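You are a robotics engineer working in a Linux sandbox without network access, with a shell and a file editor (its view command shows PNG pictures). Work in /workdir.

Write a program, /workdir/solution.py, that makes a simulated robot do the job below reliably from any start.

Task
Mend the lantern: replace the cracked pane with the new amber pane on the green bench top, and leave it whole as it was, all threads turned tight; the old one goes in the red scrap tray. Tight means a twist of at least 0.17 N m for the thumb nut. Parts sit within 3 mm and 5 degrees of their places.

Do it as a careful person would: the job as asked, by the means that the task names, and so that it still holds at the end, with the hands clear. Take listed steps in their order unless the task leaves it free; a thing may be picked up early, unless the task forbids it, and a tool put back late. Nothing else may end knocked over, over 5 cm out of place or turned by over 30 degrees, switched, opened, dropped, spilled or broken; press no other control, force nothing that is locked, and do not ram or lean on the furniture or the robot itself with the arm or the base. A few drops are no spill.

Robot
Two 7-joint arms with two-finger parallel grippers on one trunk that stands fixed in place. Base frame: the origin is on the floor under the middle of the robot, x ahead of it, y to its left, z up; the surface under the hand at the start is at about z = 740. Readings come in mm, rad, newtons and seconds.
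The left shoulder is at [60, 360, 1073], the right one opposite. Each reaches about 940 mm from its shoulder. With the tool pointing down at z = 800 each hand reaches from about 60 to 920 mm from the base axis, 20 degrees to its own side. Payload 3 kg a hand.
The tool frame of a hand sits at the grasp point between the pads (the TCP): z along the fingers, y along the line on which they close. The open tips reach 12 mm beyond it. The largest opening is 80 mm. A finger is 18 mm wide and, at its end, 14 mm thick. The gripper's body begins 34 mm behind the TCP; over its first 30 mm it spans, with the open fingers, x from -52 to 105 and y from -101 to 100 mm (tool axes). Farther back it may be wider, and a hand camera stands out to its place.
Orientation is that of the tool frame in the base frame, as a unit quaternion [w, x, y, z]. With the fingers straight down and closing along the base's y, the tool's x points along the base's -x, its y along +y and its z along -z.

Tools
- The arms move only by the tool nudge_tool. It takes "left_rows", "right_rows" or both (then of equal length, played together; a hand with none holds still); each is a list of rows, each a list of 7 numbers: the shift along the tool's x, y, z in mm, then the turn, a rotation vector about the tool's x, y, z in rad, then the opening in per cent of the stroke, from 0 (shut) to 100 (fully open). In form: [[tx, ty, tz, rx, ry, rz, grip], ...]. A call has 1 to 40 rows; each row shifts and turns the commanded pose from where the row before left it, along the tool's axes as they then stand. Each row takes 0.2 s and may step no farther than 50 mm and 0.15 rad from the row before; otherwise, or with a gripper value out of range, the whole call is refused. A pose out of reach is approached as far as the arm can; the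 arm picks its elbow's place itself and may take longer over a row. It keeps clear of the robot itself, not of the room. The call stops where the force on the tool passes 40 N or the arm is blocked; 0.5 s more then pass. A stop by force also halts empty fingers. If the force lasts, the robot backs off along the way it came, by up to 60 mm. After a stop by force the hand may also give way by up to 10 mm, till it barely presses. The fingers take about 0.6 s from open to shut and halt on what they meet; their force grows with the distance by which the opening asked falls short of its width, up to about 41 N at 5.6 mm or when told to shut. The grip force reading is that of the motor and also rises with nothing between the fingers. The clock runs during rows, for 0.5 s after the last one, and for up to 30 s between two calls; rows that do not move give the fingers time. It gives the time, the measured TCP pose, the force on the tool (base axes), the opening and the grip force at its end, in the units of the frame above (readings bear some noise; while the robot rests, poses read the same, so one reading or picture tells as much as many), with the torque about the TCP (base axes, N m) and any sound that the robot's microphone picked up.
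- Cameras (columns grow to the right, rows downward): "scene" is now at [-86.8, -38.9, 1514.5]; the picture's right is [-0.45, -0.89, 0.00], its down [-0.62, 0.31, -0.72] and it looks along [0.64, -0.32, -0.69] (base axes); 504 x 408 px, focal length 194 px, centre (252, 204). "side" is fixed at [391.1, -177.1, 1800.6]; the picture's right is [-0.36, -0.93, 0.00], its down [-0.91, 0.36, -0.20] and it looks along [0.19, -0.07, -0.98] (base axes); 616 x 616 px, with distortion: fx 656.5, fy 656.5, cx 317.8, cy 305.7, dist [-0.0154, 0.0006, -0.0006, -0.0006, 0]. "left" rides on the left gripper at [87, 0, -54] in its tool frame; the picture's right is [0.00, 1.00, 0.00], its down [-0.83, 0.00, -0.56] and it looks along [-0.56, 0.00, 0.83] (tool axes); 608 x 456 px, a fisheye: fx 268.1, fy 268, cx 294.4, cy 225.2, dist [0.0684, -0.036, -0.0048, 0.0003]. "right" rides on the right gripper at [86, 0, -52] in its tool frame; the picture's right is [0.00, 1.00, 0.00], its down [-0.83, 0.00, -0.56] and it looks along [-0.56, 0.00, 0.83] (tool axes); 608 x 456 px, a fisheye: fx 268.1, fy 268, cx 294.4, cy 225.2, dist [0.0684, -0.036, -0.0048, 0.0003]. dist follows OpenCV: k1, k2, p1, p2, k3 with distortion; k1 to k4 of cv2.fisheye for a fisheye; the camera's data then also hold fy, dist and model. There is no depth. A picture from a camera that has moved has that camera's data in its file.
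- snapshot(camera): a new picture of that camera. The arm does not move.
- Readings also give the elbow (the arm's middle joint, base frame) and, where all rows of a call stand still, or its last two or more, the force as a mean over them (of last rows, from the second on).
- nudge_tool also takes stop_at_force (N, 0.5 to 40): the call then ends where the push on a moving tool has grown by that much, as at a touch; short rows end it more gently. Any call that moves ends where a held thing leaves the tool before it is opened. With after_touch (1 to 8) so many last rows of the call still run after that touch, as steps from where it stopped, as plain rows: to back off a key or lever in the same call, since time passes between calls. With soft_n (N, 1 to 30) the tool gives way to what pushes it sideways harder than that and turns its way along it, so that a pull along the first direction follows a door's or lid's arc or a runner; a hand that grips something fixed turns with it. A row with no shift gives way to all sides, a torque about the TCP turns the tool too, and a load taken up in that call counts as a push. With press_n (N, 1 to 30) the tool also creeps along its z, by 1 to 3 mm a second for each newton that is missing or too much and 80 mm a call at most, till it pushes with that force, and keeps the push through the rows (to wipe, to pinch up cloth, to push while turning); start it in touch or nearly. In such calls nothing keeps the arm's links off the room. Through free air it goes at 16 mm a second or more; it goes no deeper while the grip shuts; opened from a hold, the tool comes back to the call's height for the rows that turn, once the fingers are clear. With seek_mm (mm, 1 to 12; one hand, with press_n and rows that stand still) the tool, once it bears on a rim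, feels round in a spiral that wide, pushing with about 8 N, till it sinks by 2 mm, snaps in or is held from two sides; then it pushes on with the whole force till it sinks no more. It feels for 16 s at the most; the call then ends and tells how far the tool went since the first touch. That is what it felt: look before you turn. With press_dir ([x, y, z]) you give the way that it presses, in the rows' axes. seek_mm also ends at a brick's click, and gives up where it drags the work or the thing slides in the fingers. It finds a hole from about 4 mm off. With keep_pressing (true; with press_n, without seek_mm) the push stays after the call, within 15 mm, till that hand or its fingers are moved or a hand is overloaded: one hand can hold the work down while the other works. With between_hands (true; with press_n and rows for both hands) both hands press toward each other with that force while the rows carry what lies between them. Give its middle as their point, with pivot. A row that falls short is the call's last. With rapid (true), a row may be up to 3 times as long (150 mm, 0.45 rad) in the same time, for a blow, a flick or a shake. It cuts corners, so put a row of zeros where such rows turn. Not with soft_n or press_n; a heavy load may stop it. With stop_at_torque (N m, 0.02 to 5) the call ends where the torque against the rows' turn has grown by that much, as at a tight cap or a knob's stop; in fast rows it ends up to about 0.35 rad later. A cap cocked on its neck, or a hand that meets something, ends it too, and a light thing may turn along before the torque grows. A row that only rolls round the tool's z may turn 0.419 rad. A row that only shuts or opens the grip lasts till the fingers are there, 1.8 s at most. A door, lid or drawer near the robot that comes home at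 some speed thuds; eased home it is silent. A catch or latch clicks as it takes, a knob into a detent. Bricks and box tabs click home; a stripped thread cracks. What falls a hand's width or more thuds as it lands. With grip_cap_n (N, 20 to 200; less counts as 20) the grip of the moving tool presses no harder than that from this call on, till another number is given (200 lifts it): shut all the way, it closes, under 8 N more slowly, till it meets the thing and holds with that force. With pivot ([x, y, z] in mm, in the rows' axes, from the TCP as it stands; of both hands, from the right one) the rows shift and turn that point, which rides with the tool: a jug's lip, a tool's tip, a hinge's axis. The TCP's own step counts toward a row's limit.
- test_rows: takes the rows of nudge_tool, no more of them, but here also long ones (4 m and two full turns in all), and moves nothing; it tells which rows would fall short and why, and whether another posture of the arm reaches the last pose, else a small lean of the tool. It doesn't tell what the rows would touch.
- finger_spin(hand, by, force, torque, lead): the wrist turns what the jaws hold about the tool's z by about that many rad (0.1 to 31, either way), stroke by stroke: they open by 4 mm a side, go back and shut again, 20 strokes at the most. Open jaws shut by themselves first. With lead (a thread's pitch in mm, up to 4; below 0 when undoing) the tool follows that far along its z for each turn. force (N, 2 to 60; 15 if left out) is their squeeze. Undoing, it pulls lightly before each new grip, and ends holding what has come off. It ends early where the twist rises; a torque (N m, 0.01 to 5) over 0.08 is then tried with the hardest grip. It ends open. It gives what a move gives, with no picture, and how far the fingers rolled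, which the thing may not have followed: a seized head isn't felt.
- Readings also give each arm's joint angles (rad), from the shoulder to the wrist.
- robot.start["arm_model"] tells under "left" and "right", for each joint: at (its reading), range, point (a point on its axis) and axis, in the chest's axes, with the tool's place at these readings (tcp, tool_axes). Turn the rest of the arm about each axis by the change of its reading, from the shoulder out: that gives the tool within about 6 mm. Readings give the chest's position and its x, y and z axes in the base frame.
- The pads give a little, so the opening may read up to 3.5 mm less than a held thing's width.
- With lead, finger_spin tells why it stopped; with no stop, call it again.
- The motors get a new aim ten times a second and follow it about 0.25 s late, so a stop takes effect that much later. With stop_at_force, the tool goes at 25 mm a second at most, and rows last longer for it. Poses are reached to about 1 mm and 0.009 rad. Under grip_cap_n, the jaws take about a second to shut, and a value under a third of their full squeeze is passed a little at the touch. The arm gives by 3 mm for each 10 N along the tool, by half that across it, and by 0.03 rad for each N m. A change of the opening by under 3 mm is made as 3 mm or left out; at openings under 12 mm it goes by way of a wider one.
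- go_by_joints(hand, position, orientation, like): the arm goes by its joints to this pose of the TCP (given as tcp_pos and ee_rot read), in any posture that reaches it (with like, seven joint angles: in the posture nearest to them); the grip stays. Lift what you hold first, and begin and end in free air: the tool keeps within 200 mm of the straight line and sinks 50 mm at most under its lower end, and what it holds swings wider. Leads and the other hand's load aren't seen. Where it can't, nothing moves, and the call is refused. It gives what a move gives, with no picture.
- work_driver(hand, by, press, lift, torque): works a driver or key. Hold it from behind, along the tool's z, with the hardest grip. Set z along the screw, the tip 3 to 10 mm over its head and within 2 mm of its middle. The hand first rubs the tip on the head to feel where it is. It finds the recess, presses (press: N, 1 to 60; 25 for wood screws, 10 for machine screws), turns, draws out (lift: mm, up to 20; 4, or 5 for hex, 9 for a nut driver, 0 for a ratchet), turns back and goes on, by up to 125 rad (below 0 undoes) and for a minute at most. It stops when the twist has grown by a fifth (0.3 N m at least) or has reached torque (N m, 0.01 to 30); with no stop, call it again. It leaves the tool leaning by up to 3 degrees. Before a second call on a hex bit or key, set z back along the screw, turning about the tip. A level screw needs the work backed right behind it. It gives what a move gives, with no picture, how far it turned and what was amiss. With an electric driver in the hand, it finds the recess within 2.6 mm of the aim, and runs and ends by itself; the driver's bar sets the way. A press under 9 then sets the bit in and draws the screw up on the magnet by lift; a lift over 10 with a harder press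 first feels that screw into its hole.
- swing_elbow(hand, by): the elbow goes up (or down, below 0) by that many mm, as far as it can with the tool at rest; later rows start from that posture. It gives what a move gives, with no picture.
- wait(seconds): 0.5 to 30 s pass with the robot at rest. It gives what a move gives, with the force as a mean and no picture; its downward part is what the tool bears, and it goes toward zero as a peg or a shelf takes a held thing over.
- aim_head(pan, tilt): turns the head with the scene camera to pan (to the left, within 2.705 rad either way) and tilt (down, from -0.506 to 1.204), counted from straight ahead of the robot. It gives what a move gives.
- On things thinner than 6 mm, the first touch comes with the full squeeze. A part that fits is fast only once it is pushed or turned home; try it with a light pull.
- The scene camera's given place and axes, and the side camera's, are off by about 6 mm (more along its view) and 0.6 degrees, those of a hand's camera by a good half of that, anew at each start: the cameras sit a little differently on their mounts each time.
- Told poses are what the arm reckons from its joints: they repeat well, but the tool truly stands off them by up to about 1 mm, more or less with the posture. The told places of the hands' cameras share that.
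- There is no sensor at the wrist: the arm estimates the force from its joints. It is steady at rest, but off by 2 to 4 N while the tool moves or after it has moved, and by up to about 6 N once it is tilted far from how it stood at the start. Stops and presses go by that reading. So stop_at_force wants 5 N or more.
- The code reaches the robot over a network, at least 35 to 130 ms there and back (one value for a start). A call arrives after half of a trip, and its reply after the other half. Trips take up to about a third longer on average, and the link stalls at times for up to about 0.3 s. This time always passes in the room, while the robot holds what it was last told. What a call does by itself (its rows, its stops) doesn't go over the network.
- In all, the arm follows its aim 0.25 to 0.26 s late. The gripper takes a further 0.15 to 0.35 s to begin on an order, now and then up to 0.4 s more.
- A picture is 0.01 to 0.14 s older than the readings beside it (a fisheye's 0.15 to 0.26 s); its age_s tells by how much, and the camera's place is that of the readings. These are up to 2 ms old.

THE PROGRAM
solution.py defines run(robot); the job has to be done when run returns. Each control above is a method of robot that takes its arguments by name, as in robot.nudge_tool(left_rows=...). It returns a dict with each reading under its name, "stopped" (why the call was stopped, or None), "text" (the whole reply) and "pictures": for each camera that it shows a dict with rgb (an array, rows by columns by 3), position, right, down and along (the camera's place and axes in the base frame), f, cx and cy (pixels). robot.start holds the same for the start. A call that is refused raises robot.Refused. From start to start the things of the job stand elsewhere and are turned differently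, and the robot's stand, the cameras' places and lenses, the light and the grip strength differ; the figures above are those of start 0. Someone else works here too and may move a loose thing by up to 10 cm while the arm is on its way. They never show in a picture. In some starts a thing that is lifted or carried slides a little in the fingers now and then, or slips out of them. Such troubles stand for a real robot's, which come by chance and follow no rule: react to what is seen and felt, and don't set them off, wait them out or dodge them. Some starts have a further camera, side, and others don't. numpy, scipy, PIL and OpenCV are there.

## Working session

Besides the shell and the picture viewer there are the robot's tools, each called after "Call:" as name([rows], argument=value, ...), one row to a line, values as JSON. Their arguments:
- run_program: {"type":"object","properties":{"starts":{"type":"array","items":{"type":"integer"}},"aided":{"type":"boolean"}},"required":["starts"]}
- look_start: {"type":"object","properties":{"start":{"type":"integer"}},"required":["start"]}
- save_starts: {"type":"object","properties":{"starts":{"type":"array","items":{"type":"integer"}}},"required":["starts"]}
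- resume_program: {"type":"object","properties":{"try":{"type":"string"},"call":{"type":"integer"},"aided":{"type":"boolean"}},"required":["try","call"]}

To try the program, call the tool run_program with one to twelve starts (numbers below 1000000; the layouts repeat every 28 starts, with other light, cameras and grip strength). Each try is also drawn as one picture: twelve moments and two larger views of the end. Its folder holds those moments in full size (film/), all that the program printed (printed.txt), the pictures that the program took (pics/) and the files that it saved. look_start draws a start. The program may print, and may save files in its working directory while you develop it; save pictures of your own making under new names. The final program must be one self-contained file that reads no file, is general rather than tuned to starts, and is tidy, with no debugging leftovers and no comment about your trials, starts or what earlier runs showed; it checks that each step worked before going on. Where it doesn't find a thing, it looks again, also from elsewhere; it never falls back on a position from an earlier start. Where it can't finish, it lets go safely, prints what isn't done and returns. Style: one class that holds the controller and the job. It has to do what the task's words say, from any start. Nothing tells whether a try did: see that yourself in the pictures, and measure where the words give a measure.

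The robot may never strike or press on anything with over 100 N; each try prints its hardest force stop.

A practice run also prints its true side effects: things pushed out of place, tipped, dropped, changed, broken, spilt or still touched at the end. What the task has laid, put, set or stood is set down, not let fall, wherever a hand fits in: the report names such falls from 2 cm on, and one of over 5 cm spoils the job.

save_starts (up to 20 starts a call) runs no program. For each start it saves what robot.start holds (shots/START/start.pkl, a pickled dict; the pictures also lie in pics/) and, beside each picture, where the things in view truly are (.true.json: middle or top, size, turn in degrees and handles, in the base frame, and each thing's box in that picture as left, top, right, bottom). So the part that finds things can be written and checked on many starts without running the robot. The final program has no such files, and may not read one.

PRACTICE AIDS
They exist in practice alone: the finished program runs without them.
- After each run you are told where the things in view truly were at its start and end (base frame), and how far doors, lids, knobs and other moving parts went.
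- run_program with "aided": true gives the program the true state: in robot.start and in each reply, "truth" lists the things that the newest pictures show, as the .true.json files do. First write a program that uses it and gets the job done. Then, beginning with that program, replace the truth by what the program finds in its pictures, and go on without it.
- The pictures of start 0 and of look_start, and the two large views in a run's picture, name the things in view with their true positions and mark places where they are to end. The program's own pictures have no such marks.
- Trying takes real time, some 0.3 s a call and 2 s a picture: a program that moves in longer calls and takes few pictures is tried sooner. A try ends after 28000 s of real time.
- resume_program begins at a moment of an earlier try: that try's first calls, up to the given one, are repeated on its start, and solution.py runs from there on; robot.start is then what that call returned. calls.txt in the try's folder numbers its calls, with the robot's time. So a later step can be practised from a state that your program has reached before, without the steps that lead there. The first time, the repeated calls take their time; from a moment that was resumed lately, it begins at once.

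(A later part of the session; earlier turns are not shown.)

```bash
cd /workdir; cat src/c_vision.py src/d_job.py
```

```text
# --------------------------------------------------------------------------------- vision

FLAT = (20, 20, 0, 0, 0, 0.3)  # the play of a thing that stands on the bench
LOOSE = (10, 10, 8, 0.15, 0.15, 0.3)  # and of one that has fallen
CELL = 4.0  # the grid of the map of the bench


def make_view(picture, mount=np.eye(4), hidden_by=()):
    """A picture with its colours scaled to the bench top's, and the camera that took it."""
    rgb = picture["rgb"].astype(np.float32)
    soft = cv2.GaussianBlur(rgb, (0, 0), 1.5)[::3, ::3].reshape(-1, 3) + 1
    red, green, blue = np.log(soft).T
    bench = soft[(2 * green - red - blue > 0.3) & (green > red + 0.05) & (green > blue) & (soft[:, 1] > 40)]
    if len(bench) > 100:
        rgb *= PALETTE[0, 0] / np.median(bench[bench[:, 1] >= np.median(bench[:, 1])], 0)
    told = np.eye(4)
    told[:3] = np.stack([picture[k] for k in ("right", "down", "along", "position")], 1)
    rgb = cv2.GaussianBlur(rgb, (0, 0), 0.7)
    yellow = 100 * (1 - (rgb[..., 2:] + 8) / (rgb[..., :2].max(-1, keepdims=True) + 8))
    return Record(rgb=rgb, channels=np.dstack([rgb, yellow]), told=told, T=told @ mount, hidden_by=list(hidden_by),
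                  focal=np.array([picture["f"], picture.get("fy", picture["f"])]),
                  centre=np.array([picture["cx"], picture["cy"]]),
                  dist=picture["dist"] if picture.get("model") == "fisheye" else None)


def lens(view, angle):
    """How far from the centre, in focal lengths, a ray at this angle to the axis is imaged."""
    if view.dist is None:
        return np.tan(np.minimum(angle, 1.5))
    return angle * np.polyval([*view.dist[::-1], 1.0], np.minimum(angle, 1.3) ** 2)


def project(view, points, T=None):
    T = view.T if T is None else T
    local = (points - T[:3, 3]) @ T[:3, :3]
    radius = np.hypot(local[..., 0], local[..., 1]) + 1e-9
    scale = lens(view, np.arctan2(radius, local[..., 2])) / radius
    return local[..., :2] * scale[..., None] * view.focal + view.centre


def rays_through(view, pixels):
    flat = (pixels - view.centre) / view.focal
    table = np.linspace(0, 1.45, 300)
    angle = np.interp(np.linalg.norm(flat, axis=-1), lens(view, table), table)[..., None]
    return np.concatenate([unit(flat) * np.sin(angle), np.cos(angle)], -1) @ view.T[:3, :3].T


def in_picture(view, pixels, margin=3):
    rows, columns = view.rgb.shape[:2]
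    inside = ((pixels > margin) & (pixels < (columns - margin, rows - margin))).all(-1)
    if view.dist is not None:
        inside &= np.linalg.norm((pixels - view.centre) / view.focal, axis=-1) < 1.1
    return inside


def sample(image, pixels):
    pixels = pixels.astype(np.float32)
    return cv2.remap(image, pixels[..., 0], pixels[..., 1], cv2.INTER_LINEAR)


def cast(origin, rays, things):
    """For each ray the distance to the first solid, its material and whether its top is hit."""
    depth = np.full(len(rays), np.inf)
    material = np.zeros(len(rays), int)
    top = np.zeros(len(rays), bool)
    for item in things:
        start = carry_points(inverse(item.T), origin)
        ways = rays @ item.T[:3, :3] + 1e-12
        for s in item.solids:
            o = start - s.middle
            close = np.flatnonzero((ways @ o) ** 2 > o @ o - s.half @ s.half)
            way = ways[close]
            a, b = (-s.half - o) / way, (s.half - o) / way
            near, far = np.minimum(a, b), np.maximum(a, b)
            if s.round:
                square = (way[:, :2] ** 2).sum(1)
                middle = -(way[:, :2] @ o[:2]) / square
                spread = middle ** 2 - (o[:2] @ o[:2] - s.half[0] ** 2) / square
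                spread = np.where(spread > 0, np.sqrt(np.abs(spread)), -1e6)
                near[:, :2], far[:, :2] = (middle - spread)[:, None], (middle + spread)[:, None]
            enter = near.max(1)
            hit = (enter < far.min(1)) & (enter > 0) & (enter < depth[close])
            depth[close[hit]], material[close[hit]], top[close[hit]] = enter[hit], s.material, (near[:, 2] == enter)[hit]
    return depth, material, top


def edge_points(solids, eye=np.zeros(3)):
    """Points along the solids' edges and outlines as seen from eye, and the edges' directions."""
    points, directions = [], []

    def line(middle, axis, half):
        count = max(2, int(half / 1.5))
        direction = np.eye(3)[axis]
        points.append(middle + np.outer((np.arange(count) + 0.5) / count * 2 - 1, direction * half))
        directions.append(np.tile(direction, (count, 1)))

    for s in solids:
        if s.round:
            around = np.linspace(0, 2 * np.pi, int(8 + 3 * s.half[0]), endpoint=False)
            outward = np.stack([np.cos(around), np.sin(around), 0 * around], 1)
            toward = eye - s.middle
            graze = np.arccos(min(1.0, s.half[0] / (np.hypot(*toward[:2]) + 1e-9)))
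            for sign in (-1, 1):
                points.append(s.middle + outward * s.half[0] + sign * s.half[2] * UP)
                directions.append(np.cross(UP, outward))
                line(s.middle + heading(bearing(toward) + sign * graze) * s.half[0], 2, s.half[2])
        else:
            for axis in range(3):
                for signs in ((0, 1, 1), (0, 1, -1), (0, -1, 1), (0, -1, -1)):
                    line(s.middle + np.roll(signs, axis) * s.half, axis, s.half[axis])
    return np.concatenate(points), np.concatenate(directions)


def find_edges(view, item, others, reach):
    """Look, up to reach pixels across each visible edge of the item, for the change of colour
    that is due there. Gives the model points, the pixels found, their normals and weights."""
    eye = view.T[:3, 3]
    points, directions = edge_points([s for s in item.solids if s.sharp], carry_points(inverse(item.T), eye))
    world = carry_points(item.T, points)
    pixels = project(view, world)
    along = project(view, carry_points(item.T, points + directions)) - pixels
    normals = unit(along)[:, ::-1] * (1, -1)
    sides = np.concatenate([pixels - normals, pixels + normals])
    hits = cast(eye, rays_through(view, sides), [item, *others, *view.hidden_by])
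    depth, material, top = (h.reshape(2, -1) for h in hits)
    distance = np.linalg.norm(world - eye, axis=1)
    own = cast(eye, unit(world - eye), [item, *others, *view.hidden_by])[0] > distance - 1.0
    # Brass mirrors its surroundings, so its outline is told by its yellowness alone.
    brass = np.diff((material == MATERIALS.index("brass")) * 100.0, axis=0).T
    change = np.hstack([np.diff(PALETTE[material, top.astype(int)], axis=0)[0] * (brass == 0), brass])
    keep = (own & np.isfinite(depth).any(0) & (np.linalg.norm(change, axis=1) > 25)
            & (material != MATERIALS.index("hand")).all(0) & in_picture(view, pixels, reach + 2))
    points, pixels, normals, change = points[keep], pixels[keep], normals[keep], unit(change[keep])
    if not keep.any():
        return points, pixels, normals, np.zeros(0)
    offsets = np.arange(-reach - 1.5, reach + 1.6, 0.5)
    profile = (sample(view.channels, pixels[:, None] + normals[:, None] * offsets[:, None]) * change[:, None]).sum(-1)
    slope, offsets = profile[:, 4:] - profile[:, :-4], offsets[2:-2]
    peak = (slope[:, 1:-1] >= slope[:, :-2]) & (slope[:, 1:-1] > slope[:, 2:])
    merit = peak * np.sqrt(np.maximum(slope[:, 1:-1], 0)) / (1 + (offsets[1:-1] / reach) ** 2)
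    best = merit.argmax(1) + 1
    before, here, after = (slope[np.arange(len(best)), best + k] for k in (-1, 0, 1))
    shift = offsets[best] + 0.25 * np.clip((after - before) / np.maximum(2 * here - before - after, 1e-6), -1, 1)
    weights = np.clip((here - 5) / 20, 0, 1) * (merit.max(1) > 0)
    return points, pixels + normals * shift[:, None], normals, weights


def fit(item, views, others=(), play=FLAT, reaches=(8, 5, 3, 2, 2), axes=None, mount_play=(0,) * 6):
    """Move the item, and with mount_play also the camera on its mount, till the edges agree.
    play is how far it may be off along and about level axes, or those given. Gives the pose,
    the share of the edges that were found where they are due, and their number."""
    axes = levelled(item.T) if axes is None else axes
    offset, mount = inverse(axes) @ item.T, inverse(views[0].told) @ views[0].T
    spread = np.array([*play, *mount_play], float)
    if all(s.round for s in item.solids) and abs(offset[2, 2]) > 0.9:
        spread[5] = 0
    free = np.flatnonzero(spread)
    state = np.zeros(12)

    def placed(s):
        return axes @ pose(s[:3], s[3:6]) @ offset

    def misses(s, found):
        T, camera = placed(s), mount @ pose(s[6:9], s[9:])
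        return np.concatenate([((project(v, carry_points(T, points), v.told @ camera) - pixels) * normals).sum(1)
                               for v, (points, pixels, normals, _) in zip(views, found)])

    for reach in reaches:
        found = [find_edges(view, thing(item.solids, placed(state)), others, reach) for view in views]
        weights = np.concatenate([f[3] for f in found])
        if (weights > 0).sum() < 8:
            return Record(T=item.T, share=0.0, count=0)
        for _ in range(3):
            miss = misses(state, found)
            slopes = np.stack([(misses(state + np.eye(12)[k] * spread[k] * 1e-3, found) - miss) * 1e3 for k in free], 1)
            trust = weights / (1 + (miss / (0.3 * reach)) ** 2)
            normal = slopes.T @ (slopes * trust[:, None]) + np.eye(len(free))
            state[free] -= spread[free] * np.linalg.solve(normal, slopes.T @ (trust * miss) + state[free] / spread[free])
        for view in views:
            view.T = view.told @ mount @ pose(state[6:9], state[9:])
    agreed = (np.abs(misses(state, found)) < 1.0) & (weights > 0)
    return Record(T=placed(state), share=agreed.mean(), count=int(agreed.sum()))


def likeness(view, material):
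    """For each pixel 1 where it has the material's colour and -1 where it has not."""
    rgb = view.rgb + 8
    traits = np.log(rgb[..., 0] / rgb[..., 1]), np.log(rgb[..., 2] / rgb[..., 1]), view.rgb.mean(-1)
    inside = [(trait > low) & (trait < high) for trait, (low, high) in zip(traits, TINTS[material])]
    return np.all(inside, 0).astype(np.float32) * 2 - 1


def level_grid(middle, cells, step):
    """The points of a level square around middle, 2 * cells + 1 across."""
    ticks = np.arange(-cells, cells + 1) * step
    return middle + np.stack([*np.meshgrid(ticks, ticks), np.zeros((len(ticks),) * 2)], -1)


def plan_view(view, material, grid, others=()):
    """The likeness to the material at each point of the grid; 0 where the point can't be seen."""
    pixels = project(view, grid)
    seen = in_picture(view, pixels)
    sight = grid[seen] - view.T[:3, 3]
    seen[seen] = cast(view.T[:3, 3], unit(sight), [*view.hidden_by, *others])[0] > np.linalg.norm(sight, axis=1) - 3
    return sample(likeness(view, material), pixels) * seen


def survey(views, material, grid, others):
    """The likeness to the material on the grid, as the mean of the views that see each point."""
    plans = np.array([plan_view(view, material, grid, others) for view in views])
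    return (plans.sum(0) / np.maximum(np.count_nonzero(plans, 0), 1)).astype(np.float32)


def top_marks(solids, ground=None, rim=8.0):
    """A pattern for search: the tops of these solids have their colour and what lies around them
    has not. With ground, the height of the bench, there is bare bench around the whole."""
    ticks = np.arange(-110, 110.1, 2.0)
    points = np.stack(np.meshgrid(ticks, ticks), -1).reshape(-1, 2)

    def outside(group):
        return np.min([np.linalg.norm(points - s.middle[:2], axis=1) - s.half[0] if s.round
                       else (np.abs(points - s.middle[:2]) - s.half[:2]).max(1) for s in group], 0)

    marks = []
    for material, level in sorted({(s.material, s.middle[2] + s.half[2]) for s in solids}):
        beyond = outside([s for s in solids if (s.material, s.middle[2] + s.half[2]) == (material, level)])
        marks += [(MATERIALS[material], level, points[(beyond < 0) & (beyond > -2 * rim)], 1),
                  (MATERIALS[material], level, points[(beyond > 1.5) & (beyond < 1.5 + rim)], -1)]
    if ground is not None:
        beyond = outside(solids)
        marks.append(("bench", ground, points[(beyond > rim) & (beyond < 3 * rim)], 1))
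    return marks


def leaflet_marks():
    """A pattern for search: the white margins of the leaflet's front, and the bench before it."""
    def row(along, height, ahead=0.0):
        return np.stack([along, np.full(len(along), -68 + 0.268 * height - ahead)], 1)

    whole, ends, past = np.linspace(-205, 205, 60), np.r_[-207:-200:3, 201:208:3], np.r_[-226:-213:3, 214:227:3]
    return [("white", 4, row(whole, 4), 1), ("bench", 0, row(whole, 0, 6), 1), ("bench", 4, row(whole, 4), -1),
            ("white", 283, row(whole, 283), 1),
            *[("white", h, row(along, h), sign) for h in (40, 120) for along, sign in ((ends, 1), (past, -1))]]


def search(views, marks, around, radius, yaws, others=(), step=2.5, count=3):
    """The best places for a pattern near the point around, whose z is the height of the part's
    foot. marks holds (material, height, points, 1 for is or -1 for is not). Gives (score, pose)."""
    extent = int(max(np.linalg.norm(points, axis=1).max() for _, _, points, _ in marks) / step) + 1
    cells = int(radius / step) + extent
    maps = {(material, level): survey(views, material, level_grid(around + level * UP, cells, step), others)
            for material, level in {mark[:2] for mark in marks}}
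    scores = []
    for yaw in yaws:
        kernels = {key: np.zeros((2 * extent + 1,) * 2, np.float32) for key in maps}
        for material, level, points, sign in marks:
            at = np.round(points @ upright(0, 0, 0, yaw)[:2, :2].T / step).astype(int) + extent
            np.add.at(kernels[material, level], (at[:, 1], at[:, 0]), sign / len(points) / len(marks))
        scores.append(sum(cv2.matchTemplate(maps[key], kernels[key], cv2.TM_CCORR) for key in maps))
    scores, best = np.array(scores), []
    for _ in range(count):
        k, row, column = np.unravel_index(scores.argmax(), scores.shape)
        x, y = around[:2] + (np.array([column, row]) + extent - cells) * step
        best.append((float(scores[k, row, column]), upright(x, y, around[2], yaws[k])))
        scores[:, max(0, row - 8):row + 9, max(0, column - 8):column + 9] = -1
    return best


def crack_share(view, T, things):
    """How much of the face of the pane at T is crossed by pale lines; -1 if it isn't seen well."""
    eye = view.T[:3, 3]
    toward = unit(carry_points(inverse(T), eye) - PANE[0].middle)
    x, z = np.meshgrid(np.arange(-36, 36.1, 1.0), np.arange(14, 74.1, 1.0))
    points = carry_points(T, np.stack([x, np.full_like(x, 2.5 * np.sign(toward[1])), z], -1))
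    pixels, sight = project(view, points), (points - eye).reshape(-1, 3)
    clear = cast(eye, unit(sight), [*things, *view.hidden_by])[0] > np.linalg.norm(sight, axis=1) - 1
    seen = cv2.erode((clear.reshape(x.shape) & in_picture(view, pixels)).astype(np.uint8), np.ones((7, 7))) > 0
    if abs(toward[1]) < 0.45 or seen.mean() < 0.45:
        return -1.0
    blue = cv2.GaussianBlur(sample(view.rgb, pixels)[..., 2], (0, 0), 0.8)
    return (cv2.morphologyEx(blue, cv2.MORPH_TOPHAT, np.ones((11, 11)))[seen] > 10).mean()


def pane_shift(view, T):
    """How far a pane that is seen edge-on stands from T along its length, by where its foot ends."""
    side = np.sign(carry_points(inverse(T), view.T[:3, 3])[0])
    along = np.arange(26.5, 66.6, 0.25)
    red, green, _ = sample(view.rgb, project(view, carry_points(T, np.outer(side * along, (1, 0, 0))))[None])[0].T
    return side * (along[2 + np.argmax((red - green)[:-4] - (red - green)[4:])] - 46.5)


def distance_to(item, points):
    """For each point its distance from the item; below 0 inside it."""
    local = carry_points(inverse(item.T), points)
    least = np.full(len(local), np.inf)
    for s in item.solids:
        beyond = np.abs(local - s.middle) - s.half
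        if s.round:
            beyond = np.stack([np.linalg.norm((local - s.middle)[:, :2], axis=1) - s.half[0], beyond[:, 2]], 1)
        least = np.minimum(least, np.linalg.norm(np.maximum(beyond, 0), axis=1) + np.minimum(beyond.max(1), 0))
    return least


def outline(things):
    """Points on the things' edges, about 9 mm apart."""
    return np.concatenate([carry_points(item.T, edge_points(item.solids)[0][::3]) for item in things])


def footprint(item, corner):
    """The polygon that the item covers on a map whose first cell lies at corner."""
    return cv2.convexHull(np.round((outline([item]) - corner)[:, :2] / CELL).astype(np.int32))


# ---------------------------------------------------------------------------------- the job

BENCH = 740.0
ROLLS = (-3.63, 2.05)  # what the last joint can do, counted from where the camera faces the shoulder
EASY_ROLLS = (-3.1, 1.6)  # what it can do wherever the elbow is
STRETCH = (250.0, 716.0)  # how far the wrist may be from the shoulder
GIVE = 0.35  # how far the arm yields along the tool for each newton
PITCH, THREAD = 1.0, 6.0  # a nut's rise per turn, and how far it is screwed on
NUT_GRIP = 15.5  # the height of the TCP over a nut's underside
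TIGHT = 0.17  # N m
PULL = 0.1  # the last of a nut's way goes in turns this short
QUARTERS = np.arange(4) * np.pi / 2
MOUNT_PLAY = (4, 4, 8, 0.01, 0.01, 0.01)

# For each kind of part: its width where it is held, the opening to go round it, the tool's poses
# on it, how far it rises before it is free of its seat, and the turn after which it looks the same.
KINDS = {
    "nut": dict(solids=NUT, width=24.0, opening=36.0, depth=8.0, period=0.25, marks=top_marks(NUT[:1], 0),
                grasps=[tool_down((0, 0, NUT_GRIP), yaw) for yaw in np.arange(0, 2 * np.pi, 0.25)]),
    "roof": dict(solids=ROOF, width=27.0, opening=50.0, depth=20.0, period=np.pi / 2, marks=top_marks(ROOF[:1], 0),
                 grasps=[tool_down((0, 0, 42), yaw) for yaw in QUARTERS]),
    "frame": dict(solids=FRAME, width=24.0, opening=42.0, depth=34.0, period=np.pi / 2, marks=top_marks(FRAME, 0),
                  grasps=[upright(0, 0, 0, side) @ tool_down((0, -WALL, 14), yaw)
                          for side in QUARTERS for yaw in (0, np.pi)]),
    "pane": dict(solids=PANE, width=5.0, opening=22.0, depth=88.0, period=np.pi, marks=top_marks(PANE + RACK, -8),
                 grasps=[tool_down((0, 0, PANE_TOP - 8), yaw) for yaw in (0, np.pi)]),
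}
# Grasps for a pane that stands too far off for a hand that points straight down.
LEANING_GRASPS = [upright(0, 0, 0, side) @ tool_down((-back, 0, PANE_TOP - 10), 0) @ pose(turn=(0, lean, 0))
                  @ upright(0, 0, 0, turn) for lean in np.arange(0.1, 0.9, 0.05) for back in (12, 22, 33)
                  for side in (0, np.pi) for turn in (0, np.pi)]
LEANS = np.arange(-0.75, 0.76, 0.075)
# How a nut can come to rest: on its foot, on its head or on its rim.
NUT_LIES = [np.eye(4), pose((0, 0, 22), (np.pi, 0, 0)),
            *[upright(0, 0, 12, yaw) @ pose((-13, 0, 0), (0, np.pi / 2, 0)) for yaw in np.arange(0, 6.2, np.pi / 6)]]


def new_part(kind, name, home=None):
    """A part that is seated at home, its pose in the lantern, or else stands on its own at T."""
    return Record(**KINDS[kind], kind=kind, name=name, home=home, seated=home is not None, T=None, spot=None)


class Slipped(RuntimeError):
    """The held part has left the fingers."""


class LanternMender:
    def __init__(self, robot):
        self.robot, self.state = robot, robot.start
        self.use("right")
        self.mount = np.eye(4)  # where the hand's camera truly sits, from where it is told to
        self.held, self.hold = None, None  # the part in the hand, and its pose in the tool frame
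        self.nuts = [new_part("nut", "a thumb nut", upright(x, y, SEAT["nut"], 0)) for x, y in STUDS]
        self.roof = new_part("roof", "the roof", upright(0, 0, SEAT["roof"], 0))
        self.frame = new_part("frame", "the frame", upright(0, 0, SEAT["frame"], 0))
        self.panes = [new_part("pane", "a pane", upright(0, 0, 0, yaw) @ pose((0, -WALL, SEAT["pane"])))
                      for yaw in QUARTERS]
        self.new_pane = new_part("pane", "the new pane")
        self.new_pane.solids = PANE + RACK  # till it is lifted, the two are sought as one
        self.parts = [*self.nuts, self.roof, self.frame, *self.panes, self.new_pane]
        self.lantern = thing(BODY, None, kind="lantern", name="the lantern", period=np.pi)
        self.tray = thing(TRAY, None, kind="tray", name="the scrap tray", period=np.pi,
                          marks=top_marks([solid("red", (-85, 85), (-75, 75), (0, 25))], 0))
        self.rack, self.fixtures = thing(RACK, None), []
        self.old_pane = self.cells = self.bare = self.leeway = None
        self.assemble()

    # ------------------------------------------------------------------------------ the arm

    def use(self, hand):
        self.hand, self.side = hand, 1 if hand == "right" else -1
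        self.shoulder = np.add(self.robot.start["chest position"], self.robot.start["arm_model"][hand]["point"][0])
        self.aim, self.opening = self.tool(), min(80.0, self.read("gripper_width"))

    def read(self, name):
        return self.state[f"{self.hand}_{name}"]

    def tool(self):
        w, x, y, z = self.read("ee_rot")
        return pose(self.read("tcp_pos"), Rotation.from_quat([x, y, z, w]).as_rotvec())

    def play(self, poses, openings=None, **options):
        """Run one row for each pose, with these openings or the present one. True if nothing stopped them."""
        steps = list(zip(poses, openings or [self.opening] * len(poses)))
        for first in range(0, len(steps), 40):
            rows = []
            for T, self.opening in steps[first:first + 40]:
                row = [*(inverse(self.aim) @ T)[:3, 3], *turn_between(self.aim, T), self.opening / 0.8]
                rows.append(np.round(row, 6).tolist())
                self.aim = T
            self.state = self.robot.nudge_tool(**{f"{self.hand}_rows": rows}, **options)
            if self.state["stopped"] or "seek_mm" in options:
                self.aim = self.tool()
            if "press_n" in options and not self.state["stopped"]:
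                self.aim = at_height(self.aim, self.tool()[2, 3] - GIVE * options["press_n"])
            if self.held and self.read("gripper_width") < self.held.width - 3.6:
                raise Slipped(f"{self.held.name} slipped out of the fingers")
            if self.state["stopped"]:
                return False
        return True

    def set_opening(self, width):
        self.play([self.aim], [width])

    def heed_reading(self):
        """In free air, take half of what the tool lacks of its aim for a lasting error."""
        self.aim = self.aim @ pose((inverse(self.aim) @ self.tool())[:3, 3] / 2, turn_between(self.aim, self.tool()) / 2)

    def wrist(self, T):
        out = T[:3, 3] - self.shoulder
        return T[:3, 3] - 207 * T[:3, 2] - 88 * unit(out - T[:3, 2] * (out @ T[:3, 2]))

    def yaw_for(self, place, roll):
        return bearing(place - self.shoulder) + np.pi - self.side * roll

    def attitude(self, T):
        """The hand's lean from straight down, as a rotation vector, and the roll of its last joint."""
        lean = unit(np.cross(-UP, T[:3, 2])) * np.arccos(np.clip(-T[2, 2], -1, 1))
        roll = self.side * (self.yaw_for(T[:3, 3], 0) - yaw_of(pose(turn=-lean) @ T))
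        return lean, wrapped(roll - np.mean(ROLLS)) + np.mean(ROLLS)

    def stretch(self, T):
        return np.linalg.norm(self.wrist(T) - self.shoulder)

    def reaches(self, T):
        """Whether the arm gets there. Far out, the elbow has no choice and the whole roll can be used."""
        least, most = ROLLS if self.stretch(T) > 550 else EASY_ROLLS
        return STRETCH[0] < self.stretch(T) < STRETCH[1] and least <= self.attitude(T)[1] <= most

    def line(self, A, B, step=40.0):
        """The poses of a straight move, rolling the way that the last joint can follow."""
        ends = []
        for T in (A, B):
            lean, roll = self.attitude(T)
            ends.append(np.array([*T[:3, 3], *lean, self.yaw_for(T[:3, 3], roll)]))
        change = ends[1] - ends[0]
        count = max(np.linalg.norm(change[:3]) / step, (np.linalg.norm(change[3:6]) + abs(change[6])) / 0.14)
        return [pose(s[:3], s[3:6]) @ tool_down((0, 0, 0), s[6]) for s in np.linspace(*ends, int(count) + 2)[1:]]

    def move(self, goal, step=40.0, rest=0, **options):
        return self.play(self.line(self.aim, goal, step) + [goal] * rest, **options)

    def align(self, goal):
        """Go exactly to a pose close by, through free air."""
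        for _ in range(3):
            self.move(goal, step=15, rest=1)
            self.heed_reading()
            if gap(self.tool(), goal) < 0.7:
                break

    def descend(self, goal, step=2.0):
        """Go gently down to goal, or till the hand bears on something. Tells how far it stays above."""
        for _ in range(6):
            before = self.tool()[2, 3]
            if self.move(goal, step, stop_at_force=6) or not goal[2, 3] + 2 < self.tool()[2, 3] < before - 1:
                break
        return self.tool()[2, 3] - goal[2, 3]

    # ------------------------------------------------------------------------ finding a way

    def assemble(self):
        """Bring the lantern's model, and the pattern it is sought by, up to date with its parts."""
        def solids(parts, count=None):
            return [s for part in parts if part.seated for s in moved(part.solids[:count], part.home)]

        self.lantern.solids = BODY + solids(self.parts)
        topmost = (solids([self.roof, *self.nuts], 1) or solids([self.frame])
                   or BODY[:1] + POSTS + solids(self.parts))
        self.lantern.marks = top_marks(topmost)

    def where(self, part):
        return self.lantern.T @ part.home if part.seated else part.T

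    def parked(self, part):
        return not part.seated and part.T[2, 3] < BENCH + 4 and tilt_of(part.T) < 0.1

    def things(self, but=None):
        """All that is known to stand on the bench."""
        loose = [part for part in self.parts if not part.seated and part is not self.held]
        return [item for item in (self.lantern, self.tray, self.rack, *self.fixtures, *loose)
                if item is not but and item.T is not None]

    def rooms(self, poses, width=None, things=None):
        """For each pose of the tool, how far hand and forearm stay off the things and the bench.
        With width, the fingers at that opening count too, and so does the part that they hold."""
        things = self.things() if things is None else things
        moving = [thing(HAND, np.eye(4))]
        if width is not None:
            moving += [thing(fingers(width), np.eye(4))] + ([thing(self.held.solids, self.hold)] if self.held else [])
        fixed, own = outline(things), outline(moving)
        for T in poses:
            points, theirs = carry_points(T, own), carry_points(inverse(T), fixed)
            forearm = self.wrist(T) + np.outer(np.arange(0, 300, 20), unit(self.shoulder - self.wrist(T)))
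            yield min(points[:, 2].min() - BENCH, *(distance_to(item, theirs).min() for item in moving),
                      *(distance_to(item, points).min() for item in things),
                      *(distance_to(item, forearm).min() - 60 for item in things))

    def route(self, goal):
        """The poses of the lowest way to goal that keeps clear of everything, if there is one."""
        start = self.aim
        margin = min(20, *self.rooms([start, goal], self.opening)) - 1.5
        routes = [[start, goal]] if gap(start, goal) < 40 else []
        for first, back in ((0, 0), (0, 100), (100, 100)):
            for level in BENCH + np.arange(80, 420, 30):
                leave, arrive = (at_height(T, max(level, T[2, 3], goal[2, 3])) for T in (start, goal))
                ways = ((leave, first), (leave, back), (arrive, back), (arrive, first))
                routes.append([start, *(shifted(T, by * heading(bearing(self.shoulder - T[:3, 3]))) for T, by in ways), goal])
        for route in routes:
            legs = [(A, B) for A, B in zip(route, route[1:]) if not np.allclose(A, B)]
            probes = [T for leg in legs for T in self.line(*leg, step=20)]
            if (all(STRETCH[0] - 25 < self.stretch(T) < STRETCH[1] + 4 for T in probes)
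                    and all(room > margin for room in self.rooms(probes, self.opening))):
                return [T for A, B in legs for T in self.line(A, B) + [B]] + [goal] * 3
        return None

    def travel(self, goal):
        route = self.route(goal)
        if route is None:
            raise RuntimeError("there is no clear way for the arm")
        if not self.play(route):
            raise RuntimeError("the arm met something on its way")
        if np.linalg.norm(self.tool()[:3, 3] - goal[:3, 3]) > 8 or np.linalg.norm(turn_between(self.tool(), goal)) > 0.05:
            raise RuntimeError("the arm falls short of where it has to go")
        self.heed_reading()

    def usable(self, poses, margin=15.0, width=None):
        """Those of the poses that are in reach and leave the hand this much room."""
        poses = [T for T in poses if self.reaches(T)]
        return [T for T, room in zip(poses, self.rooms(poses, width)) if room > margin]
```

```bash
cd /workdir; cat src/e_job.py
```

```text
    def best_of(self, options, margin=2.5):
        """The key of the option whose tool poses are all in reach, with most room and least strain."""
        options = [(key, poses) for key, poses in options if all(map(self.reaches, poses))]
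        rooms = self.rooms([T for _, poses in options for T in poses])
        ranked = []
        for key, poses in options:
            room = min([next(rooms) for _ in poses])
            strain = max(3 * abs(self.attitude(T)[1]) + 40 * np.linalg.norm(self.attitude(T)[0])
                         + 0.5 * max(0, self.stretch(T) - 690) for T in poses)
            if room > margin:
                ranked.append((min(room, 20) - strain - 0.01 * len(ranked), key))
        return max(ranked, key=lambda entry: entry[0])[1] if ranked else None

    def carry_pose(self, T, period, margin=2.5):
        """The tool's pose that has the held part at T, or turned from there by some periods."""
        poses = [T @ upright(0, 0, 0, yaw) @ inverse(self.hold) for yaw in np.arange(0, 6.28, period)]
        return self.best_of([(tool, [tool, raised(tool, 60)]) for tool in poses], margin)

    # ------------------------------------------------------------------------------ looking

    def view_of(self, picture):
        hidden_by = [thing(PALM + fingers(self.read("gripper_width")), self.tool())]
        if self.held:
            hidden_by.append(thing(self.held.solids, self.tool() @ self.hold))
        return make_view(picture, self.mount, hidden_by)

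    def look(self):
        return self.view_of(self.robot.snapshot(camera=self.hand)["pictures"][self.hand])

    def tour(self, places):
        """The views from those of the places to which there is a way, one by one."""
        for place in places:
            if self.route(place):
                self.travel(place)
                yield self.look()

    def refit(self, item, views, **options):
        """Correct the item's pose by these views. False if it isn't there."""
        found = fit(item, views, self.things(but=item), **options)
        if found.share > 0.4 and found.count > 25:
            item.T = found.T
            return True
        return False

    def guesses(self, item, views, around, radius):
        """Where these views may show the item upright, around a point at the height of its foot."""
        first = -item.period / 2 + (0 if item.T is None else yaw_of(item.T))
        places = search(views, item.marks, around, radius, first + np.arange(0, item.period, 0.1), self.things(but=item))
        return [T for score, T in places if score > 0.6 * places[0][0] > 0.12]

    def best_fit(self, item, views, guesses, **options):
        """The best of the fits that begin at these poses, leaving out those onto a twin of the item."""
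        others = self.things(but=item)
        twins = [self.where(nut) for nut in self.nuts if nut is not item and nut.solids is item.solids]
        fits = [fit(thing(item.solids, T), views, others, **options) for T in guesses]
        return max((found for found in fits if found.count > 15 and all(gap(found.T, T) > 20 for T in twins)),
                   key=lambda found: found.share * found.count, default=Record(share=0.0, count=0))

    def pick_out(self, item, views, around, radius, **options):
        """Give the item the pose in which these views show it. False if they don't."""
        found = self.best_fit(item, views, self.guesses(item, views, around, radius), **options)
        if found.share > 0.35:
            item.T = found.T
        return found.share > 0.35

    def lookouts(self, place, heights):
        """Poses from which the camera sees the bench around this place."""
        aside = (170, -170) if self.held and self.held.kind in ("roof", "frame") else (0, 150, -150)
        poses = [tool_down((*place[:2], BENCH + height), self.yaw_for(place, roll)) @ pose((back, across, 0))
                 for height in heights for roll in (0, -1.5, 1.4, -2.9) for back in (30, 150) for across in aside]
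        return self.usable(poses, width=self.opening)

    def make_out(self, item, views, around, radius):
        """Like pick_out, but a part may have come to rest in any way, on the bench or on the lantern."""
        foot = np.array([*around[:2], BENCH])
        if item.kind not in KINDS:
            return self.pick_out(item, views, foot, radius)
        seat = self.lantern.T @ item.home
        if item.kind == "pane":
            guesses = [seat, self.rack.T] if item is self.new_pane else [seat]
            found = self.best_fit(item, views, guesses, play=(3, 2, 0, 0, 0, 0.03))
        else:
            guesses = self.guesses(item, views, foot, radius)
            if np.linalg.norm(around[:2] - self.lantern.T[:2, 3]) < 150:
                for level in seat[2, 3] + np.arange(0, item.depth + 6, 12):
                    guesses += self.guesses(item, views, np.array([*around[:2], level]), min(radius, 130))[:1]
            lies = NUT_LIES if item.kind == "nut" else [np.eye(4)]
            found = self.best_fit(item, views, [T @ lie for T in guesses for lie in lies], play=LOOSE)
        if found.share > 0.45:
            item.T = found.T
            if self.parked(item):
                item.T = at_height(levelled(item.T), BENCH)
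        return found.share > 0.45

    def find(self, item):
        """Look for a thing that isn't where it was last seen, from high up and then from close by."""
        last = item.T[:3, 3]
        for view in self.tour(self.lookouts(last, (260, 360))[::2][:10]):
            if self.make_out(item, [view], last, 330):
                near = self.lookouts(item.T[:3, 3], (outline([item])[:, 2].max() + 100 - BENCH, 260))[:18]
                views = list(self.tour(near[::max(1, len(near) // 3)][:3]))
                if self.make_out(item, views or [view], item.T[:3, 3], 25):
                    return
        raise RuntimeError(f"{item.name} can't be found")

    def locate(self, item, view=None):
        """Fix a thing's pose from where the hand is. True if it was still about where it had been."""
        last, views = item.T, [view or self.look()]
        found = fit(item, views, self.things(but=item))
        if found.share < 0.55 and tilt_of(last) < 0.1:
            elsewhere = self.best_fit(item, views, self.guesses(item, views, last[:3, 3], 120))
            found = max(found, elsewhere, key=lambda other: other.share)
        if found.share < 0.4 or found.count < 25:
            self.find(item)
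            return False
        item.T = found.T
        return gap(item.T, last) < 6 and abs(turn_between(item.T, last)[2]) < 0.1

    def check_hold(self, view):
        """See how the part sits in the fingers: as it was grasped, unless it has clearly slid down."""
        tool, bare = self.tool(), Record(**{**vars(view), "hidden_by": view.hidden_by[:1]})
        part = view.hidden_by[1]
        if self.held.kind == "pane":  # it is seen edge-on, which tells too little
            return
        stiff = self.held.kind != "nut"
        found = fit(part, [bare], self.things(), (1.5, 0.3, 0.5, *np.multiply(stiff, (0.008, 0.01, 0.02))), (5, 3, 2, 2), tool)
        slid = max((fit(thing(part.solids, raised(part.T, -by)), [bare], self.things(),
                        (2, 0.3, 2, *np.multiply(stiff, (0.03, 0.05, 0.02))), (8, 5, 3, 2, 2), tool)
                    for by in (0, 4, 8, 12)), key=lambda other: other.share)
        found = slid if slid.share > found.share + 0.15 else found
        if found.share > 0.35:
            part.T, self.hold = found.T, inverse(tool) @ found.T

    def tray_holds_pane(self):
        """Whether a good part of a pane shows on the floor of the tray."""
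        floor = carry_points(self.tray.T, level_grid(9 * UP, 18, CELL))
        return any((plan_view(view, "amber", floor, [self.tray]) > 0).sum() * CELL ** 2 > 0.4 * 93 * PANE_TOP
                   for view in self.tour(self.lookouts(self.tray.T[:3, 3], (200, 280))[:4]))

    def find_lantern(self):
        """Find the lantern with either hand's camera, and take the nearer arm for the job."""
        for lookout in (None, (450, 150, 0), (550, 350, 0), (450, 150, -2.9)):
            seen = []
            for hand in ("left", "right"):
                self.use(hand)
                if lookout:
                    place = np.array([lookout[0], -self.side * lookout[1], BENCH + 410])
                    self.move(at_height(self.aim, place[2]))
                    self.move(tool_down(place, self.yaw_for(place, lookout[2])), rest=4)
                around = np.array([self.aim[0, 3] + 100, self.aim[1, 3], BENCH])
                seen += search([self.look()], self.lantern.marks, around, 400, np.arange(0, np.pi, 0.1), step=4, count=1)
            score, T = max(seen, key=lambda entry: entry[0])
            if score > 0.4:
                self.lantern.T = T
                break
        else:
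            raise RuntimeError("the lantern can't be found")
        for hand in ("right", "left") if T[1, 3] > 0 else ("left", "right"):
            self.use(hand)
            self.opening = 80.0
            self.move(at_height(self.aim, BENCH + 400))
            if (hand == "left") != (T[1, 3] > 0):
                self.move(tool_down((300, -430 * self.side, BENCH + 410), np.pi))

    def survey_bench(self):
        """From high up, find the leaflet, the tray, the new pane and where the bench is bare."""
        middle = self.lantern.T[:3, 3]
        views = []
        for roll, shift in ((0, (90, -200)), (0, (90, 200)), (0, (30, 0)), (-2.9, (0, 0))):
            self.move(tool_down(middle + 370 * UP, self.yaw_for(middle, roll)) @ pose((*shift, 0)), rest=4)
            views.append(self.look())
        if not self.pick_out(self.lantern, views[2:], middle, 150, reaches=(8, 5, 3, 3), mount_play=MOUNT_PLAY):
            raise RuntimeError("the lantern can't be found")
        self.mount_camera(views[2], views)
        facing = bearing(middle) - np.pi / 2
        (score, T), = search(views, leaflet_marks(), middle, 400, facing + np.arange(-1.6, 1.6, 0.05), [self.lantern], 4, 1)
        if score > 0.4:
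            (_, T), = search(views, leaflet_marks(), T[:3, 3], 20, yaw_of(T) + np.arange(-0.08, 0.08, 0.015), [self.lantern], 2, 1)
            self.fixtures = [thing(BOARD, T @ board) for board in BOARDS]
        return views

    def mount_camera(self, fitted, views):
        self.mount = inverse(fitted.told) @ fitted.T
        for view in views:
            view.T = view.told @ self.mount

    def pick_out_around(self, item, views, height):
        """Find a thing on the bench near the lantern; if these views don't show it, in new ones."""
        middle = self.lantern.T[:3, 3]
        around = middle + height * UP
        if self.pick_out(item, views, around, 450):
            return
        for yaw in np.arange(0, 2 * np.pi, np.pi / 3):
            for view in self.tour(self.lookouts(middle + 200 * heading(yaw), (360,))[:1]):
                if self.pick_out(item, [view], around + 200 * heading(yaw), 300):
                    return
        raise RuntimeError(f"{item.name} can't be found")

    def take_stock(self):
        self.find_lantern()
        high = self.survey_bench()
        close = self.calibrate()
        self.mount_camera(close[0], high)
        self.pick_out_around(self.tray, high, 0)
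        self.pick_out_around(self.new_pane, high, 8)
        self.rack.T, self.lantern.period = self.new_pane.T, np.pi / 2  # no thing is ever turned round far
        self.map_bare_bench(high + close)
        self.spot_crack(close)
        self.plan_parking()

    def map_bare_bench(self, views):
        """Note where any of the views shows bare bench, and that a wall rises from its back edge."""
        self.cells = level_grid(self.lantern.T[:3, 3], 150, CELL)
        seen = np.max([plan_view(view, "bench", self.cells) for view in views], 0) > 0.5
        self.bare = cv2.morphologyEx(seen.astype(np.uint8), cv2.MORPH_CLOSE, np.ones((3, 3)))
        middle, sides, angle = cv2.minAreaRect(self.cells[cv2.erode(self.bare, np.ones((7, 7))) > 0][:, :2].astype(np.float32))
        back = heading(np.radians(angle) + np.pi / 2 * (sides[0] > sides[1]))
        back *= np.sign(back[:2] @ middle)
        edge = np.array([*middle, BENCH]) + back * (min(sides) / 2 + 3 * CELL)
        self.fixtures.append(thing(ROOM_WALL, upright(*edge, bearing(back) - np.pi / 2)))

    def side_lookouts(self):
        """For each pane a pose, if there is one, from which the camera sees it from outside."""
        middle, places = self.lantern.T[:3, 3], []
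        for pane in self.panes:
            outward = bearing(self.where(pane)[:3, 3] - middle)
            poses = [tool_down(middle + 170 * UP + far * heading(outward + aside), outward + turn) @ pose((-87, 0, 0))
                     for far in (217, 185, 155) for aside in (0, 0.4, -0.4) for turn in (0, 0.45, -0.45, 0.9, -0.9)]
            places += self.usable(poses, width=self.opening)[:1]
        return places

    def spot_crack(self, views):
        """Take as the old pane the one that shows pale lines, or else the only one that can't be seen."""
        shares = np.array([max(crack_share(view, self.where(pane), [self.lantern]) for view in views)
                           for pane in self.panes])
        second, most = np.sort(shares)[-2:]
        if most > 0.1 and most > 2 * second:
            self.old_pane = self.panes[shares.argmax()]
        elif most < 0.06 and (shares < 0).sum() == 1:
            self.old_pane = self.panes[shares.argmin()]
        else:
            raise RuntimeError("it isn't clear which pane is cracked")
        self.old_pane.name, self.new_pane.home = "the cracked pane", self.old_pane.home

    def calibrate(self):
        """Look at the lantern from all round, which also tells how the camera sits on the hand."""
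        for _ in range(3):
            middle = self.lantern.T[:3, 3]
            above = [tool_down(middle + height * UP, self.yaw_for(middle, roll))
                     for height, roll in ((280, -3.0), (200, -2.9), (200, -1.5), (200, 1.3))]
            places = self.usable(above, width=self.opening) + self.side_lookouts()
            views = list(self.tour(sorted(places, key=lambda T: self.attitude(T)[1])))
            if (self.refit(self.lantern, views, reaches=(12, 8, 8, 5, 3, 2, 2), mount_play=MOUNT_PLAY)
                    and all(fit(self.lantern, [view], play=(0.1, 0.1, 0, 0, 0, 0), reaches=(2,)).share > 0.35 for view in views)):
                return views
            self.find(self.lantern)
        raise RuntimeError("the lantern can't be made out")
```

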